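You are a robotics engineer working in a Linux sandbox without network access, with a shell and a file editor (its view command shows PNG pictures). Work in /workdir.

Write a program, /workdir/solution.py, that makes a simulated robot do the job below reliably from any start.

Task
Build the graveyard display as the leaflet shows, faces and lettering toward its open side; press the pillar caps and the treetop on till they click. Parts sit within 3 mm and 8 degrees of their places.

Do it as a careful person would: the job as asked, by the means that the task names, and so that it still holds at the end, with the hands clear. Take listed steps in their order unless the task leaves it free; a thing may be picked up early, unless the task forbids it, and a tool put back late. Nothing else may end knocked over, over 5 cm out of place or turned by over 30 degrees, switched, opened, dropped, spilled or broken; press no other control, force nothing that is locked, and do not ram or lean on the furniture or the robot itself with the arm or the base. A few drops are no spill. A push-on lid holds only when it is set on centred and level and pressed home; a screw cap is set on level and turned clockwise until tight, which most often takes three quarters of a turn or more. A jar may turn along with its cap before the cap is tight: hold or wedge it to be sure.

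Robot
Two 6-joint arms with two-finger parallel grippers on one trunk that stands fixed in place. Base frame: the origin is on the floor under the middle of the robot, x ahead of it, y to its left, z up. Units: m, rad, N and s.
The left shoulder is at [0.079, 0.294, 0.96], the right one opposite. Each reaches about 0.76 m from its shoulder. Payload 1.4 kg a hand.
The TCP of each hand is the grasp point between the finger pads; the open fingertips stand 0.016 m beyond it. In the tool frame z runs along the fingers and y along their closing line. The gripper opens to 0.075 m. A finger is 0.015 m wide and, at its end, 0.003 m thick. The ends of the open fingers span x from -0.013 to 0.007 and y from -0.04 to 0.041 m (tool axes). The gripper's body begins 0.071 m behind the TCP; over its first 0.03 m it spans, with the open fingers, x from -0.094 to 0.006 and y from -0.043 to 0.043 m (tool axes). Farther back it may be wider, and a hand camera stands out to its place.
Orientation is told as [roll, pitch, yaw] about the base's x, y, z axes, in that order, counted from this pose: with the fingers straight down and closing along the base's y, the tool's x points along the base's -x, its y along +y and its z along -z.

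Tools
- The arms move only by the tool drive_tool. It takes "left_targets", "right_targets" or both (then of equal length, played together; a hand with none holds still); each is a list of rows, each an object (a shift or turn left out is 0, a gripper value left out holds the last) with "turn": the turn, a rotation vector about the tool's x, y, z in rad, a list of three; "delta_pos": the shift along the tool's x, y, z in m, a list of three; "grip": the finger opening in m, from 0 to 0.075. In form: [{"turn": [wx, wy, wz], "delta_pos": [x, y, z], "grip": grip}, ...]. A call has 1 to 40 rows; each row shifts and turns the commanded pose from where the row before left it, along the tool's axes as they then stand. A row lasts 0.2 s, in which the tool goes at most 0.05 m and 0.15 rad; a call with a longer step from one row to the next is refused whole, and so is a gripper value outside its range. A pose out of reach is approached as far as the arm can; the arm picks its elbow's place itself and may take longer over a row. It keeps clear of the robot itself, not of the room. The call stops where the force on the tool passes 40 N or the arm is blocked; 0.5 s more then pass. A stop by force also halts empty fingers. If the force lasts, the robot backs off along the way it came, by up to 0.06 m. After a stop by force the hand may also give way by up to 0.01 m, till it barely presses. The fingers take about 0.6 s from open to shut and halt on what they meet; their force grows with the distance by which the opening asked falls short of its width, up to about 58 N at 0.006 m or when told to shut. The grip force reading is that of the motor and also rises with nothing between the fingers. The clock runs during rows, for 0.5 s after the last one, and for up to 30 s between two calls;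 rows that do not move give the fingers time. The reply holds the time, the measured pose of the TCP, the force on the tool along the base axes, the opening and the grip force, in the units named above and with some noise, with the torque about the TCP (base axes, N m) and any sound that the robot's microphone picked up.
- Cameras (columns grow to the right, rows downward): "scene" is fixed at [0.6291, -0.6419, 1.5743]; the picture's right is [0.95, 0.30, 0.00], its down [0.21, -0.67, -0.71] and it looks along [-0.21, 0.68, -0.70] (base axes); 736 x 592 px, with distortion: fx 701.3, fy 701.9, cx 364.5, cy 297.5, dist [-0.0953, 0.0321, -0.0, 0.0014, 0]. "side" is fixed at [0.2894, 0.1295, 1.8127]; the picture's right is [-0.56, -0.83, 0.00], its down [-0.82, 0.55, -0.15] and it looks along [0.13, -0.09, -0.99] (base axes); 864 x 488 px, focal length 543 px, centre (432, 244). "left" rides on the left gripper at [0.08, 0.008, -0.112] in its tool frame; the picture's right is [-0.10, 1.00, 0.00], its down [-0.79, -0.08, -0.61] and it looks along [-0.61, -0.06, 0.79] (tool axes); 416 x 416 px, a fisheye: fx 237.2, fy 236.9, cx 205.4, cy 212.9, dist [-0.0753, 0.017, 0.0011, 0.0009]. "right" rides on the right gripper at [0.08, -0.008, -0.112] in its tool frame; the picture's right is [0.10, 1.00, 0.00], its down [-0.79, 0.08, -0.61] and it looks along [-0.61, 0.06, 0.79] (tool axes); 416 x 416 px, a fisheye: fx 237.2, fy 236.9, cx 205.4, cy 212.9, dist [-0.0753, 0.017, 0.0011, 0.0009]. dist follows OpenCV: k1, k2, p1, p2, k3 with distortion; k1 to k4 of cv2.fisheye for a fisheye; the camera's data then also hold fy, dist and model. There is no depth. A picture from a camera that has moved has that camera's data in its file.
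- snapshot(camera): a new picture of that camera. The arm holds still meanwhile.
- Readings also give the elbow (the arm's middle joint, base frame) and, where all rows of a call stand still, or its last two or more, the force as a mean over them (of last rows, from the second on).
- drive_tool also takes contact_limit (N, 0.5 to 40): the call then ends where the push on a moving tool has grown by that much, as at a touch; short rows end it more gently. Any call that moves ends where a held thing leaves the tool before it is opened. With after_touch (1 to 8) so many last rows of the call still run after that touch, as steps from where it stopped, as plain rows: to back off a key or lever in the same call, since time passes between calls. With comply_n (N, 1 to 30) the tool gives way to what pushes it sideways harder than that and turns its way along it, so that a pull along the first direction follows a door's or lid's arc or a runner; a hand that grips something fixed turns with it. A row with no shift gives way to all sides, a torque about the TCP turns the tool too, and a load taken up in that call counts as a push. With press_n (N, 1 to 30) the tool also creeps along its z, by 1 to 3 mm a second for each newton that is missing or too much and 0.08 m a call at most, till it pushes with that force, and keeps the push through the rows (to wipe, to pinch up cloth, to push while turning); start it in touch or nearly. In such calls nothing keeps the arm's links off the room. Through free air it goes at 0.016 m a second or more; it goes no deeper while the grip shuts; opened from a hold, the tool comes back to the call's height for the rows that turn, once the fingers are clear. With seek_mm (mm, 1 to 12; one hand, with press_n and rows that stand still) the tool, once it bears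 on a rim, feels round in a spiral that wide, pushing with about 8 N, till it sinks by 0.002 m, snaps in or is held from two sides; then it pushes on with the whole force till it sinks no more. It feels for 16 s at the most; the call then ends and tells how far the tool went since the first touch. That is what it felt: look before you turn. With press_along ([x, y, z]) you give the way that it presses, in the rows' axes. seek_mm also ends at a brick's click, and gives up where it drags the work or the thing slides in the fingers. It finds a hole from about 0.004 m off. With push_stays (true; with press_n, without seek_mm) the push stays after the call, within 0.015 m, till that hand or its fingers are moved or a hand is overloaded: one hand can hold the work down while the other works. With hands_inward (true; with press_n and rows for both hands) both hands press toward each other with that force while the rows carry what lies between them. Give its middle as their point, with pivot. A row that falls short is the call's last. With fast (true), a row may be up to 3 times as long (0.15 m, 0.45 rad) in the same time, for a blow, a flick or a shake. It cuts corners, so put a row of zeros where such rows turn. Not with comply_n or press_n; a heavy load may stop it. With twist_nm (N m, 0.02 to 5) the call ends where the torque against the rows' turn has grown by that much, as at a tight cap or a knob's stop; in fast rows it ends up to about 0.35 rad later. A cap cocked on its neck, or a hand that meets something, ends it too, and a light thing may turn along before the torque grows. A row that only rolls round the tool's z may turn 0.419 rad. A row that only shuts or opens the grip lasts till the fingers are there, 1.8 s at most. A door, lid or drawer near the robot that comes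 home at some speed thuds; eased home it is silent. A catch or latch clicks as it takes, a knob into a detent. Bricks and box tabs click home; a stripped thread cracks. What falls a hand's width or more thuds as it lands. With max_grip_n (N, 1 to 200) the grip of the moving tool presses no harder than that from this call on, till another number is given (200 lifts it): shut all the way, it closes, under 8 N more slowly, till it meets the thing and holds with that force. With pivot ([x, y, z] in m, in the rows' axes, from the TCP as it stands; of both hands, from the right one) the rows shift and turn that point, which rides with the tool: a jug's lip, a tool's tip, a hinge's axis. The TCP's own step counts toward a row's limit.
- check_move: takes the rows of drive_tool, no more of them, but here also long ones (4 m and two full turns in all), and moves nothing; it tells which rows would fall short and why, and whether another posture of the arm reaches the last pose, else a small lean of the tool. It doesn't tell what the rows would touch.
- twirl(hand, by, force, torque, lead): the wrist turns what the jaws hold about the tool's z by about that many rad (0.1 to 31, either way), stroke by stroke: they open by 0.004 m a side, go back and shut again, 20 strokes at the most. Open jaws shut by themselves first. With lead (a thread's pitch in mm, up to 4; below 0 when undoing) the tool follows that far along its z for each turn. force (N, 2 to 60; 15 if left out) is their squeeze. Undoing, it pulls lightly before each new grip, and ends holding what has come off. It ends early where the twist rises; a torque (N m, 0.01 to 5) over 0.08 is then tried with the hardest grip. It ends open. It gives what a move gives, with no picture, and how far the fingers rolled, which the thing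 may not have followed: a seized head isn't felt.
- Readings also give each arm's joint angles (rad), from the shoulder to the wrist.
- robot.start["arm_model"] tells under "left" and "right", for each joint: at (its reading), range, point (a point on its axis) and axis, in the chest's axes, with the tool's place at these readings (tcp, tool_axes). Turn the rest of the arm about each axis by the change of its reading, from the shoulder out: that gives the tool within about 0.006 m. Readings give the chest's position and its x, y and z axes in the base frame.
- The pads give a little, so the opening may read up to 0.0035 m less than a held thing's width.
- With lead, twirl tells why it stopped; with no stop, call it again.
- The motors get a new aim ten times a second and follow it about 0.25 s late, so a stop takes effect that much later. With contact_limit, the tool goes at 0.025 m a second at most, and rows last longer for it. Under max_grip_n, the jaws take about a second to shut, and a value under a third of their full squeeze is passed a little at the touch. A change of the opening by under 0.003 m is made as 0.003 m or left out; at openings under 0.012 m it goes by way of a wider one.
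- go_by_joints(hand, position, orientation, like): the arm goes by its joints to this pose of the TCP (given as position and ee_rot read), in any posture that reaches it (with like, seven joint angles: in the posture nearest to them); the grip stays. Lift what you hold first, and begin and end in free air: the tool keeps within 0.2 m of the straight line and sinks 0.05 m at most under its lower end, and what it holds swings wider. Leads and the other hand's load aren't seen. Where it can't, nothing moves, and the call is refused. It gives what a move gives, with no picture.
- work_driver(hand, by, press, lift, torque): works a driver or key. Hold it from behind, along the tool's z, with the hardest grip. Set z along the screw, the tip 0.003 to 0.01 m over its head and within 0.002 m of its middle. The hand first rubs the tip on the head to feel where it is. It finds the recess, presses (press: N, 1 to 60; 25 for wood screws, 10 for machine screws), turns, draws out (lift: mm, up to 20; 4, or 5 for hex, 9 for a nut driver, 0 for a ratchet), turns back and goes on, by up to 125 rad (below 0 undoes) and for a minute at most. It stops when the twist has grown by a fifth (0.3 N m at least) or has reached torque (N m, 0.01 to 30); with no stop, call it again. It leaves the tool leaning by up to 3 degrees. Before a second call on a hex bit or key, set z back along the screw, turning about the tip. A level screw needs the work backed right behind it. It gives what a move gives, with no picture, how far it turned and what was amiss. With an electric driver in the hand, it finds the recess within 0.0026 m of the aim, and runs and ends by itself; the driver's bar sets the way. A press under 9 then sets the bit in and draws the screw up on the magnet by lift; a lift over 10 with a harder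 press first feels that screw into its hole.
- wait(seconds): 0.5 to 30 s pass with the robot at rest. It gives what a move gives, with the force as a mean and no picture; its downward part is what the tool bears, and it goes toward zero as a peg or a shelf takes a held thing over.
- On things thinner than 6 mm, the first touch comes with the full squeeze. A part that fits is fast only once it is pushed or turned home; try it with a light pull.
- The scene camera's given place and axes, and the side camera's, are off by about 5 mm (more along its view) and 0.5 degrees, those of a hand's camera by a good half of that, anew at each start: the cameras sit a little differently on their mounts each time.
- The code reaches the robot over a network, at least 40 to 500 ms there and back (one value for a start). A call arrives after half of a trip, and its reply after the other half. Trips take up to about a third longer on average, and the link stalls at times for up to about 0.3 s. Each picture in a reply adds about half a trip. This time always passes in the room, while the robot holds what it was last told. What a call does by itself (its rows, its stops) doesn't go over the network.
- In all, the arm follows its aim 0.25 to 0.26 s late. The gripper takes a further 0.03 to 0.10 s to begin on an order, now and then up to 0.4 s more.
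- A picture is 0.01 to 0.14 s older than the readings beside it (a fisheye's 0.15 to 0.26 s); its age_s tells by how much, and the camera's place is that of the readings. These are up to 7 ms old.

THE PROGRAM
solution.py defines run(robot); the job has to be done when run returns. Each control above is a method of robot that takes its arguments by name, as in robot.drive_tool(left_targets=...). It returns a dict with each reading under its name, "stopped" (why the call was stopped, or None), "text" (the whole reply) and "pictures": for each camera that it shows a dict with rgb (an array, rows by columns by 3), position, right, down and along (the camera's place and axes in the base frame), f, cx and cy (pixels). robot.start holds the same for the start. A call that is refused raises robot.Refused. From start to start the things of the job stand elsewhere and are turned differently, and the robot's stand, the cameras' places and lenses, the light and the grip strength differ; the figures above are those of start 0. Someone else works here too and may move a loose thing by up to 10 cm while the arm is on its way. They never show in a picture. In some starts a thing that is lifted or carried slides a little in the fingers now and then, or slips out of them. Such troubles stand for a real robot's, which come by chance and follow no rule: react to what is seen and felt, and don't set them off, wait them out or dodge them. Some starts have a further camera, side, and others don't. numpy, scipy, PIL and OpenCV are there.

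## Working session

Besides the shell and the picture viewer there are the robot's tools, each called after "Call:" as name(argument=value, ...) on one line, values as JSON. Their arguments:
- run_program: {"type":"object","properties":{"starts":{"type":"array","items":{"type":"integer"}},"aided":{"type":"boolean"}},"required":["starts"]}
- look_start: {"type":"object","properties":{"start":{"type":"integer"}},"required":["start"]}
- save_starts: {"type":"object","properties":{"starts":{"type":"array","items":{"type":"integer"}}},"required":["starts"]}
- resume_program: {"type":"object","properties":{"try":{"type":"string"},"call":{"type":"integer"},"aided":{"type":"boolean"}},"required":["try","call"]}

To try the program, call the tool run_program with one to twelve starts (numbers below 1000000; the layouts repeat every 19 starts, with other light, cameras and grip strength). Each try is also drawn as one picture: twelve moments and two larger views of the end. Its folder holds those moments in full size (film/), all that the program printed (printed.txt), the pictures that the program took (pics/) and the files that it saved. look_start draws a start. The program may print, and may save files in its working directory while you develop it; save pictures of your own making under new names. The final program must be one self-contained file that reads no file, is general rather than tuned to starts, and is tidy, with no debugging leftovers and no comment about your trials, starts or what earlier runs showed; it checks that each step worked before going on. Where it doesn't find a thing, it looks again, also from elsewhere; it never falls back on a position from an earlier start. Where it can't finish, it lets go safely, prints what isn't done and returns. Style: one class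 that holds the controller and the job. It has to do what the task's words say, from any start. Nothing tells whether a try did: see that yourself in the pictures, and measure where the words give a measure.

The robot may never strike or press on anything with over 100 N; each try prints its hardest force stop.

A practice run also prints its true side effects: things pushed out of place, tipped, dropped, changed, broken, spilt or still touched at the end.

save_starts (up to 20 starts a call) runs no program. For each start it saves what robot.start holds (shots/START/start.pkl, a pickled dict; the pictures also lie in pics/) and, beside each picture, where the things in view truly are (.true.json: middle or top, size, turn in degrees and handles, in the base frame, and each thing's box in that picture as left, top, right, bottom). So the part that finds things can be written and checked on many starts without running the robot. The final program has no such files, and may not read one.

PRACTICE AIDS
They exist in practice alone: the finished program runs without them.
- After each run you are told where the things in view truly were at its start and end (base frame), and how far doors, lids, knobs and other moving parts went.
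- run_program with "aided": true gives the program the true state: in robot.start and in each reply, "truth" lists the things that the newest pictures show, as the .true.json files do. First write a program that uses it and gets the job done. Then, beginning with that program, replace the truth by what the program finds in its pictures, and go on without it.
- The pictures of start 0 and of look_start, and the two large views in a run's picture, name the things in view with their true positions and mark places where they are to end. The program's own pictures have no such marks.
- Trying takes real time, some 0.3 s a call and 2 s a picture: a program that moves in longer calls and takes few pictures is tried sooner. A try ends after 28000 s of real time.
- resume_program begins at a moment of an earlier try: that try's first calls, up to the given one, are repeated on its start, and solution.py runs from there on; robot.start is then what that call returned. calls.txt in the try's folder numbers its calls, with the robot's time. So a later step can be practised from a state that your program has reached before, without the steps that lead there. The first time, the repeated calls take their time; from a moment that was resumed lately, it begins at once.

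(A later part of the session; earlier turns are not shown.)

View /workdir/tmp/a.png

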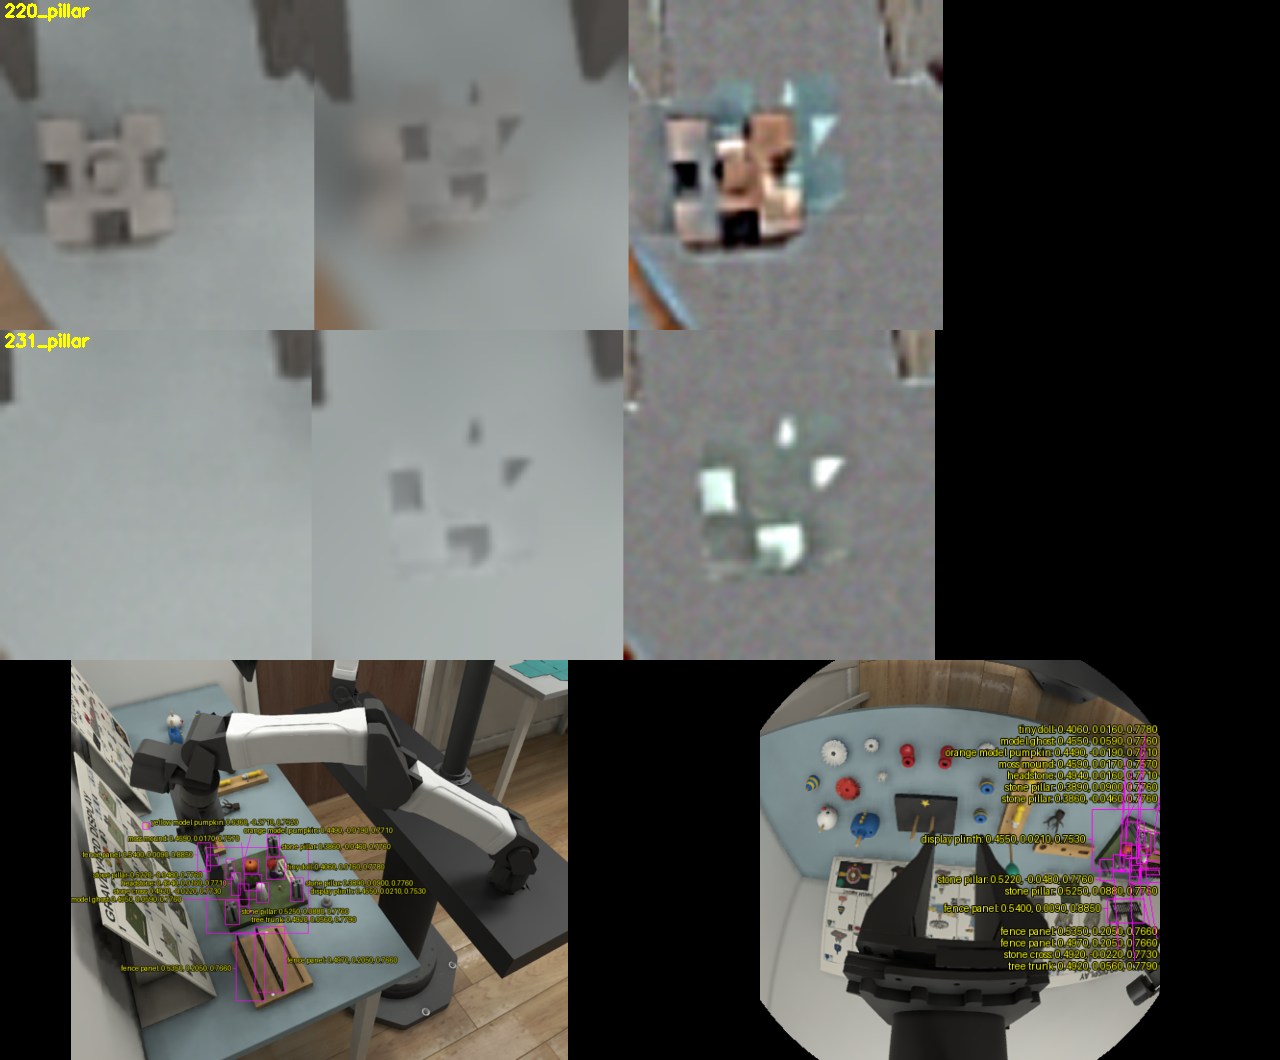

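```bash
cd /workdir; wc -l src/* tools/*
```

```text
   105 src/a_geometry.py
    97 src/b_shapes.py
   206 src/b_things.py
   294 src/c_vision.py
    98 src/d_arms.py
   114 src/d_grasps.py
   328 src/e_core.py
   192 src/f_plan.py
   199 src/g_handle.py
   162 tools/base.py
    10 tools/brief.py
   114 tools/dev.py
    34 tools/lab.py
    14 tools/lab2.py
     2 tools/mk.sh
     6 tools/mont.py
    74 tools/refine.py
    17 tools/tile.py
  2066 total
```

```bash
cd /workdir; cat src/a_geometry.py src/b_shapes.py src/b_things.py
```

```text
import time
from itertools import product
from types import SimpleNamespace

import cv2
import numpy as np
from scipy.linalg import block_diag
from scipy.sparse.csgraph import shortest_path
from scipy.spatial import ConvexHull
from scipy.spatial.transform import Rotation

cv2.setNumThreads(1)
Record = type("Record", (SimpleNamespace,), {"__eq__": object.__eq__, "__ne__": object.__ne__, "__hash__": object.__hash__})
MM = 0.001
DEG = np.pi / 180
UNITS = np.array([MM, MM, MM, DEG, DEG, DEG])
UP = np.array([0.0, 0.0, 1.0])


# ---------------------------------------------------------------- rigid motions

def turn(vector):
    return cv2.Rodrigues(np.asarray(vector, float))[0]


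def turn_vector(matrix):
    return Rotation.from_matrix(matrix).as_rotvec()


def rot_x(a):
    c, s = np.cos(a), np.sin(a)
    return np.array([[1, 0, 0], [0, c, -s], [0, s, c]])


def rot_y(a):
    c, s = np.cos(a), np.sin(a)
    return np.array([[c, 0, s], [0, 1, 0], [-s, 0, c]])


def rot_z(a):
    c, s = np.cos(a), np.sin(a)
    return np.array([[c, -s, 0], [s, c, 0], [0, 0, 1]])


def pose(position=(0, 0, 0), rotation=None):
    out = np.eye(4)
    out[:3, 3] = position
    if rotation is not None:
        out[:3, :3] = rotation
    return out


def inverse(a):
    return pose(-a[:3, :3].T @ a[:3, 3], a[:3, :3].T)


def apply(a, points):
    return np.asarray(points) @ a[:3, :3].T + a[:3, 3]


def nudged(a, step):
    """The pose shifted by step[:3] and turned about its own origin by step[3:], in outer axes."""
    return pose(a[:3, 3] + step[:3], turn(step[3:]) @ a[:3, :3])


def difference(a, b):
    """The step that nudges b into a."""
    return np.r_[a[:3, 3] - b[:3, 3], turn_vector(a[:3, :3] @ b[:3, :3].T)]


def shifted(a, shift):
    return pose(a[:3, 3] + shift, a[:3, :3])


def turned_about(a, point, vector):
    rotation = turn(vector)
    return pose(point + rotation @ (a[:3, 3] - point), rotation @ a[:3, :3])


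def least_turn(start, end):
    """The rotation vector that takes one direction to another."""
    axis = np.cross(start, end)
    return np.arctan2(norm(axis), np.dot(start, end)) * (axis / norm(axis) if norm(axis) > 1e-9 else np.array([1.0, 0, 0]))


def skew(v):
    return np.array([[0, -v[2], v[1]], [v[2], 0, -v[0]], [-v[1], v[0], 0]])


def norm(v):
    return float(np.linalg.norm(v))


def wrap(angle, period=2 * np.pi):
    return (angle + period / 2) % period - period / 2


def yaw_of(a):
    return np.arctan2(a[1, 0] - a[0, 1], a[0, 0] + a[1, 1])


def lean_of(a):
    return np.arccos(np.clip(a[2, 2], -1, 1))


# ---------------------------------------------------------------- models (sizes in mm)

PAINTS = {
    "table": (150, 178, 196), "grass": (88, 112, 62), "bare": (140, 110, 78), "peg": (190, 160, 120),
    "label": (215, 210, 185), "text": (160, 155, 135), "stone": (135, 135, 138), "groove": (70, 70, 72), "ink": (45, 45, 48), "writing": (100, 100, 103),
    "iron": (32, 32, 32), "bark": (72, 58, 50), "soil": (48, 42, 36), "moss": (45, 62, 32),
    "orange": (225, 115, 40), "yellow": (205, 190, 50), "stalk": (70, 68, 40), "white": (210, 210, 210),
    "hair": (160, 48, 45), "dress": (62, 42, 98), "wood": (200, 165, 115), "hand": (52, 52, 54),
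    "paper": (215, 215, 208), "easel": (140, 138, 132), "other": (120, 120, 100),
}
PAINT_COLOURS = np.array(list(PAINTS.values()), float)


def solid(points, paint, holes=()):
    """The convex hull of points, less the solids in holes."""
    points = np.asarray(points, float) * MM
    hull = ConvexHull(points)
    planes = hull.equations[np.sort(np.unique(np.round(hull.equations, 5), axis=0, return_index=True)[1])]
    corners = points[hull.vertices]
    outline = corners
    if np.ptp(points, axis=0).max() > 40 * MM and len(corners) <= 16:
        outline = np.concatenate([(corners[:, None] * k + corners * (1 - k)).reshape(-1, 3) for k in (0.25, 0.5)])
    return Record(normals=planes[:, :3], offsets=-planes[:, 3], corners=corners, outline=outline,
                  triangles=points[hull.simplices], paint=list(PAINTS).index(paint), holes=holes)


def moved(solids, place):
    out = []
    for part in solids:
        normals = part.normals @ place[:3, :3].T
        out.append(Record(normals=normals, offsets=part.offsets + normals @ place[:3, 3],
                          corners=apply(place, part.corners), outline=apply(place, part.outline),
                          triangles=apply(place, part.triangles), paint=part.paint,
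                          holes=moved(part.holes, place)))
    return out


def block(x, y, width, depth, low, high):
    return [(x + i * width / 2, y + j * depth / 2, z) for i in (-1, 1) for j in (-1, 1) for z in (low, high)]


def lathe(profile, x=0.0, y=0.0, sides=20):
    """Points of a body of revolution about z, from (radius, height) pairs."""
    angles = (np.arange(sides) + 0.5) * 2 * np.pi / sides
    grow = 2 / (1 + np.cos(np.pi / sides))
    return [(x + grow * r * np.cos(a), y + grow * r * np.sin(a), z) for r, z in profile for a in angles]


def egg(centre, radii, sides=12):
    rings = (np.arange(sides // 2) + 0.5) * 2 * np.pi / sides
    return np.array(lathe(zip(np.sin(rings), np.cos(rings)), sides=sides)) * np.multiply(radii, 1.02) + centre


def limb(start, end, start_radius, end_radius, sides=8):
    axis = np.subtract(end, start)
    onto = Rotation.align_vectors([axis], [UP])[0].as_matrix()
    profile = [(0.6 * start_radius, -0.6 * start_radius), (start_radius, 0), (end_radius, norm(axis)),
               (0.6 * end_radius, norm(axis) + 0.6 * end_radius)]
    return np.array(lathe(profile, sides=sides)) @ onto.T + start


def model(solids):
    """Solids gathered into one shape, with tables over all their faces."""
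    normals, paints = [], []
    for part in solids:
        for piece, sign in [(part, 1)] + [(hole, -1) for hole in part.holes]:
            piece.first = len(paints)
            normals.append(sign * piece.normals)
            paints += [piece.paint] * len(piece.normals)
    corners = np.concatenate([part.corners for part in solids])
    low, high = corners.min(0), corners.max(0)
    steps = np.linspace(0, 1, 5 if norm(high - low) > 0.1 else 2)
    frame = low + (high - low) * np.stack(np.meshgrid(steps, steps, steps), -1).reshape(-1, 3)
    return Record(solids=solids, normals=np.concatenate(normals), paints=np.array(paints), low=low, high=high,
                  frame=frame, corners=corners, radius=norm(high - low) / 2, middle=(low + high) / 2)


def thinned(points, spacing):
    return points[np.unique(np.round(points / spacing), axis=0, return_index=True)[1]]


def skin(shape, spacing):
    """Points all over the outside of a shape."""
    points = [shape.corners]
    for triangle in np.concatenate([part.triangles for part in shape.solids]):
        count = int(np.ptp(triangle, axis=0).max() / (0.7 * spacing)) + 1
        if count > 1:
            i, j = np.triu_indices(count + 1)
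            points.append(np.stack([i, j - i, count - j], 1) @ triangle / count)
    return thinned(np.concatenate(points), spacing)


def depth_outside(solids, points):
    """How far each point lies outside the nearest of the solids (a little less near their edges)."""
    return np.min([(part.normals @ points.T - part.offsets[:, None]).max(0) for part in solids], 0)


def plinth_shape():
    pockets = [block(i * 68, j * 68, 18.8, 18.8, 4, 18) for i in (-1, 1) for j in (-1, 1)]
    pockets += [block(4, 38, 31, 10.8, 4, 18), block(42, 38, 13, 8.8, 4, 18), block(4, 4, 25.2, 33.2, 4, 18),
                lathe([(8.5, 4), (8.5, 18)], -36, 36)]
    return model([solid(block(0, 0, 168, 168, 0, 16), "grass", [solid(pocket, "bare") for pocket in pockets]),
                  solid(block(0, -74, 84.3, 13.3, 15, 16.3), "label"), solid(block(0, -74, 77, 5.5, 15, 16.35), "text")]
                 + [solid(lathe([(2.7, 15), (2.7, 25.2), (2, 27)], x, y, 12), "peg")
                    for x, y in ((-38, -2), (42, -6), (-36, -42), (6, -46))])


def pillar_shape():
    grooves = [solid(block(s * 10.1, 0, 10, 5.2, 11.8, 70), "groove") for s in (-1, 1)]
    grooves += [solid(block(0, s * 10.1, 5.2, 10, 11.8, 70), "groove") for s in (-1, 1)]
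    return model([solid(block(0, 0, 18, 18, 0, 10.6), "stone"),
                  solid(block(0, 0, 17.7, 17.7, 9.6, 57.2), "stone", grooves),
                  solid(lathe([(4.3, 56), (4.3, 61.3), (1.9, 64.3)], sides=10), "stone")])


def cap_shape():
    return model([solid(lathe([(11.5, 0), (11.7, 5), (11.3, 7.4), (3, 8.8)], sides=16), "stone",
                        [solid(lathe([(4.2, -3), (4.2, 7)], sides=10), "groove")]),
                  solid(egg((0, 0, 16), (6.65, 6.65, 6.5)), "stone")])


def headstone_shape():
    outline = [(15 * np.cos(a), 39.7 + 14.9 * np.sin(a)) for a in np.linspace(0, np.pi, 9)] + [(15, 0), (-15, 0)]
    return model([solid([(x, y, z) for x, z in outline for y in (-5, 5)], "stone"),
                  solid(block(0, -5, 21, 0.2, 37.3, 44.4), "writing")])


def cross_shape():
    return model([solid(block(0, 0, 12, 8, 0, 57.5), "stone"), solid(block(0, 0, 28, 8, 37, 46), "stone")])


def trunk_shape():
    return model([solid(lathe([(7.6, 0), (7.6, 13.6), (6, 61.4)], sides=14), "bark"),
                  solid(lathe([(2.8, 60), (2.8, 68.3), (0.8, 71)], sides=10), "bark")])


def treetop_shape():
    boughs = [[(-3.7, 1.2, 13.5), (-9.6, 7.8, 28.4), (-9.8, 10.3, 33.9), (-16.3, 12, 47.2)],
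              [(5.9, 4.1, 16.9), (11.4, 6.1, 26.4), (15.5, 6.4, 35.1), (20.3, 10.3, 42.7)],
              [(0.6, -3.9, 15.7), (1.4, -9.7, 23.1), (-1.4, -12.9, 33.5), (0.5, -19.4, 41.5)]]
    twigs = [[(-10.5, 5.4, 25.8), (-17.3, 2.4, 28.9), (-21.9, 1, 35.7)], [(-10, 9, 32.6), (-4.8, 10.2, 38.4), (0.7, 12, 47.8)],
             [(14.8, 5, 31.9), (11.5, 0, 39.9), (11.4, -3.3, 47.8)], [(-1.5, -11.9, 35), (-3.7, -8.6, 39), (-7.1, -5, 48.4)],
             [(0.1, -9.5, 24.7), (8.7, -15.7, 28.7), (12.5, -19, 35.3)]]
    solids = [solid(lathe([(8.2, 0), (8.5, 3.5), (8.4, 12.3), (3.6, 20.6)], sides=14), "bark",
                    [solid(lathe([(3.8, -3), (3.8, 10)], sides=10), "soil")])]
    for lines, radii in ((boughs, (3.2, 2.7, 1.95, 0.95)), (twigs, (1.6, 1.2, 0.55))):
        solids += [solid(limb(line[i], line[i + 1], radii[i], radii[i + 1], 6), "bark")
                   for line in lines for i in range(len(line) - 1)]
    return model(solids)


def mound_shape():
    moss = np.array(lathe([(1, 20.5), (1, 24), (0.71, 26.5)], sides=12)) * (12, 16.1, 1)
    return model([solid(block(0, 0, 23.8, 32, 0, 21.5), "soil"), solid(moss, "moss")])


def pumpkin_shape(paint, radii, height, top):
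    profile = zip(radii, np.array([0, 0.13, 0.36, 0.6, 0.85, 1]) * height)
    return model([solid(lathe(profile, sides=14), paint),
                  solid(lathe([(2.6, height - 2), (1.6, top)], sides=6), "stalk")])


def ghost_shape():
    sheet = solid(lathe([(11.8, 0), (9.7, 27), (8.8, 33), (6.5, 37), (3.5, 39)], sides=16), "white")
    eyes = [solid(egg((s * 3.85, -8.3, 28.9), (1.7, 1.2, 2.2), 6), "ink") for s in (-1, 1)]
    return model([sheet, solid(egg((0, -9.5, 21.9), (1.8, 1.2, 2.5), 6), "ink")] + eyes)


def doll_shape():
    solids = [solid(lathe([(11, 0), (11.5, 3), (10.4, 11), (7.3, 20.5)], sides=14), "dress"),
              solid(egg((0, -0.2, 32.1), (10.5, 10.5, 10.5)), "white"),
              solid(egg((0, 0, 0), (13.3, 12.8, 9.1)) @ rot_x(-0.75).T + (0, 4.5, 35.9), "hair"),
              solid(lathe([(10.5, 21), (9.5, 24)], sides=10), "white"),
              solid(egg((0, -10.6, 32.9), (1.5, 1, 1.3), 6), "hair")]
    for s in (-1, 1):
        solids += [solid(limb((s * 9.6, -1.4, 17.7), (s * 10.5, -7.4, 9.4), 2.3, 2.3, 6), "white"),
                   solid(limb((s * 5.8, -6, 4.2), (s * 7.9, -16, 3.9), 3.1, 3.1, 6), "white"),
                   solid(egg((s * 8, -17, 4.6), (3.1, 2.6, 4.6), 6), "ink"),
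                   solid(egg((s * 3.9, -9, 35.3), (1.3, 1, 1.3), 6), "ink")]
    return model(solids)


def fence_shape():
    solids = [solid(block(s * 59.7, 0, 5.6, 3.6, 0, 44), "iron") for s in (-1, 1)]
    solids += [solid(block(0, 0, 123, 4, low, high), "iron") for low, high in ((4, 8), (30, 33.3))]
    for x in np.arange(-5, 6) * 9.83:
        solids += [solid(block(x, 0, 1.9, 1.9, 4, 39.2), "iron"),
                   solid(block(x, 0, 3.9, 1.9, 39, 39.2) + [(x, 0, 44)], "iron")]
    return model(solids)


def rack_shape():
    slots = [solid(block(0, k * 38.2, 128, 5.6, 4, 30), "bare") for k in (-1, 0, 1)]
    return model([solid(block(0, 0, 142.6, 107.4, 0, 14.6), "wood", slots)])


def stand_shape():
    slots = [block(-51.9, 0, 31.4, 11, 4, 30), block(7.5, 0, 14, 9, 4, 30), lathe([(8.7, 4), (8.7, 30)], 61.8, 0, 14)]
    return model([solid(block(0, 0, 156, 40, 0, 13), "wood", [solid(slot, "bare") for slot in slots])])


def leaflet_shape(x=0.0, y=0.0):
    """A leaning card on its easel, from the middle of its foot."""
    card = [(x + i * 210, y + j + 99 * k, 280 * k) for i in (-1, 1) for j in (0, 3) for k in (0, 1)]
    return model([solid(card, "paper"), solid(block(x, y + 68, 420, 130, 0, 3) + card[1::2], "easel")])


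def bench_shape():
    """The table, the wall and the other kit, from the middle of the fence rack."""
    return model([solid(block(500, -2, 1250, 500, -30, 0), "table"), solid(block(500, 455, 2400, 400, -100, 900), "easel"),
                  solid(block(533.5, -102.5, 47, 195, 0, 14), "wood"), solid(block(533, -125, 22, 130, 14, 32), "other"),
                  solid(lathe([(4, 14), (4, 95)], 533, -18, 6), "wood"), solid(egg((533, -18, 106), (19, 19, 23), 8), "other"),
                  solid(block(840, -95, 520, 270, 0, 35), "other"), solid(block(840, -40, 400, 110, 0, 90), "other")]
                 + leaflet_shape(740, 110).solids)


def hand_shape(side, gap):
    """The two fingers and their slides, in the tool's frame."""
    def section(z, outer, far, inner):
        return [(x, y, z) for x in (6.3, far) for y in (inner, outer)]

    def slab(x0, x1, y0, y1, z0, z1):
        return [(x, y, z) for x in (x0, x1) for y in (y0, y1) for z in (z0, z1)]

    def finger(points, s):
        return solid([(x, side * s * (gap / MM / 2 + y), z) for x, y, z in points], "hand")

    solids = []
    knuckle = section(-4.3, 5.3, -20.9, 0.6)
    for s, upper in ((1, section(-51.3, 24, -59.5, 3.2) + section(-70.7, 24.5, -75.5, 4.2)),
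                     (-1, section(-55.1, 25.8, -62.6, 3.4) + section(-62.7, 25.3, -68.9, 3.8))):
        solids += [finger(section(15.5, 2.75, -4.8, 0.4) + section(9.3, 4.5, -10.9, 0.5) + knuckle, s),
                   finger(knuckle + upper, s)]
    return model(solids + [finger(slab(7, -12, -34.6, 5, -64.5, -70.7), 1), finger(slab(7, -12, -34.6, -6, -70.7, -78), 1),
                           finger(slab(-80, 0, 4, 24.5, -70.7, -66.7), 1)])


PALM = model([solid(block(-40, 0, 96, 92, -99, -73), "hand"), solid(lathe([(33, -95), (33, -170)], -44, 0, 12), "hand")])


BEAM = model([solid(block(60, 0, 270, 900, 815, 900), "hand"), solid(lathe([(45, 900), (45, 1900)], 10, 0, 8), "hand")])
FURNITURE = model(bench_shape().solids[1:])
TABLE = 0.74
ROUND = 24
X, Y, Z = np.eye(3)


def make_kind(name, shape, turns, pinches=(), rests=(), rights=0, bulk=None, rough=0.2):
    """turns: in how many yaws it looks the same. pinches: middle, yaw of the closing line (None for any) and width.

    rests: what points up when it lies on the table. rights: from what lean, in degrees, it falls upright."""
    return Record(name=name, shape=shape, turns=turns, pinches=pinches, rights=rights, bulk=bulk or shape, grasps=None,
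                  rough=rough * MM,
                  rests=[np.array(up) / norm(up) for up in (Z, *rests)], points=skin(bulk or shape, 0.006))


def upright_pinches(heights, yaw, width):
    return [((0, 0, z), yaw, width) for z in heights]


KINDS = {kind.name: kind for kind in [
    make_kind("plinth", plinth_shape(), 1, rough=0.08), make_kind("rack", rack_shape(), 2), make_kind("stand", stand_shape(), 1),
    make_kind("leaflet", leaflet_shape(), 1),
    make_kind("yellow pumpkin", pumpkin_shape("yellow", (7.5, 9.8, 11.3, 11.2, 9.2, 5), 18.3, 23.6), ROUND,
              upright_pinches([8], None, 23), [X, (1, 0, -1)], 20, rough=0.4),
    make_kind("orange pumpkin", pumpkin_shape("orange", (8, 12.3, 14.7, 14.6, 12, 5), 23.5, 28.8), ROUND,
              upright_pinches([11], None, 30), [X, (1, 0, -1)], 20, rough=0.4),
    make_kind("mound", mound_shape(), 2, upright_pinches([10, 18.5], 0, 24) + upright_pinches([10, 18.5], 90, 32),
              [X, Y, -Z], 20, rough=0.3),
    make_kind("cross", cross_shape(), 2, upright_pinches([26, 41, 51], 90, 8) + upright_pinches([26, 53], 0, 12)
              + upright_pinches([41.5], 0, 28), [Y]),
    make_kind("headstone", headstone_shape(), 1, upright_pinches([28, 42], 90, 10) + upright_pinches([22, 34], 0, 30),
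              [X, -X, Y, -Y]),
    make_kind("doll", doll_shape(), 1, upright_pinches([15.5], None, 22), [X, -X, -Y, (0, 1, 0.2)],
              bulk=model([solid(lathe([(11.5, 0), (11.5, 20), (10, 38), (5, 45)], sides=16), "dress"),
                          solid(block(0, -10, 21, 16, 0, 7), "white")]), rough=0.5),
    make_kind("ghost", ghost_shape(), 1, upright_pinches([12, 20], None, 22), [X, -X, Y, -Y], rough=0.4),
    make_kind("trunk", trunk_shape(), ROUND, upright_pinches([26, 40, 54], None, 14), [X]),
    make_kind("pillar", pillar_shape(), 4, upright_pinches([24, 37, 49], 0, 18), [X]),
    make_kind("fence", fence_shape(), 2, [((x, 0, z), 90, 4) for x in (0, -30, 30) for z in (32, 38)], [Y],
              bulk=model([solid(block(0, 0, 125, 4, 0, 44), "iron")]), rough=0.12),
    make_kind("cap", cap_shape(), ROUND, upright_pinches([6.3], None, 23.4), [X, (0.9, 0, -0.42)], 30),
    make_kind("treetop", treetop_shape(), 1, upright_pinches([7], None, 17),
              [(-0.06, -0.99, 0.1), (0.89, 0.44, 0.1), (-0.8, 0.6, 0.1)], rough=0.4)]}


def make_seat(name, kind, x, y, z, depth, yaw=0, on=()):
    """A place on the plinth: how deep the part goes in, and the seats whose parts carry it."""
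    return Record(name=name, kind=KINDS[kind], place=pose(np.array([x, y, z]) * MM, rot_z(yaw * DEG)),
                  depth=depth * MM, on=on, clicks=kind in ("cap", "treetop"))


CORNERS = {"back left": (-68, 68), "back right": (68, 68), "front left": (-68, -68), "front right": (68, -68)}
SEATS = [make_seat(kind, kind, x, y, z, 12 if z == 4 else 11) for kind, x, y, z in (
    ("yellow pumpkin", -36, -42, 16), ("orange pumpkin", 42, -6, 16), ("mound", 4, 4, 4), ("cross", 42, 38, 4),
    ("headstone", 4, 38, 4), ("doll", 6, -46, 16), ("ghost", -38, -2, 16), ("trunk", -36, 36, 4))]
SEATS += [make_seat(corner + " pillar", "pillar", x, y, 4, 12) for corner, (x, y) in CORNERS.items()]
SEATS += [make_seat("back fence", "fence", 0, 68, 16, 45.5, 0, ("back left pillar", "back right pillar")),
          make_seat("left fence", "fence", -68, 0, 16, 45.5, 90, ("front left pillar", "back left pillar")),
          make_seat("right fence", "fence", 68, 0, 16, 45.5, 90, ("front right pillar", "back right pillar"))]
SEATS += [make_seat(corner + " cap", "cap", x, y, 61.5, 7.2, 0, (corner + " pillar",)) for corner, (x, y) in CORNERS.items()]
SEATS += [make_seat("treetop", "treetop", -36, 36, 65.4, 9.6, 0, ("trunk",))]
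```

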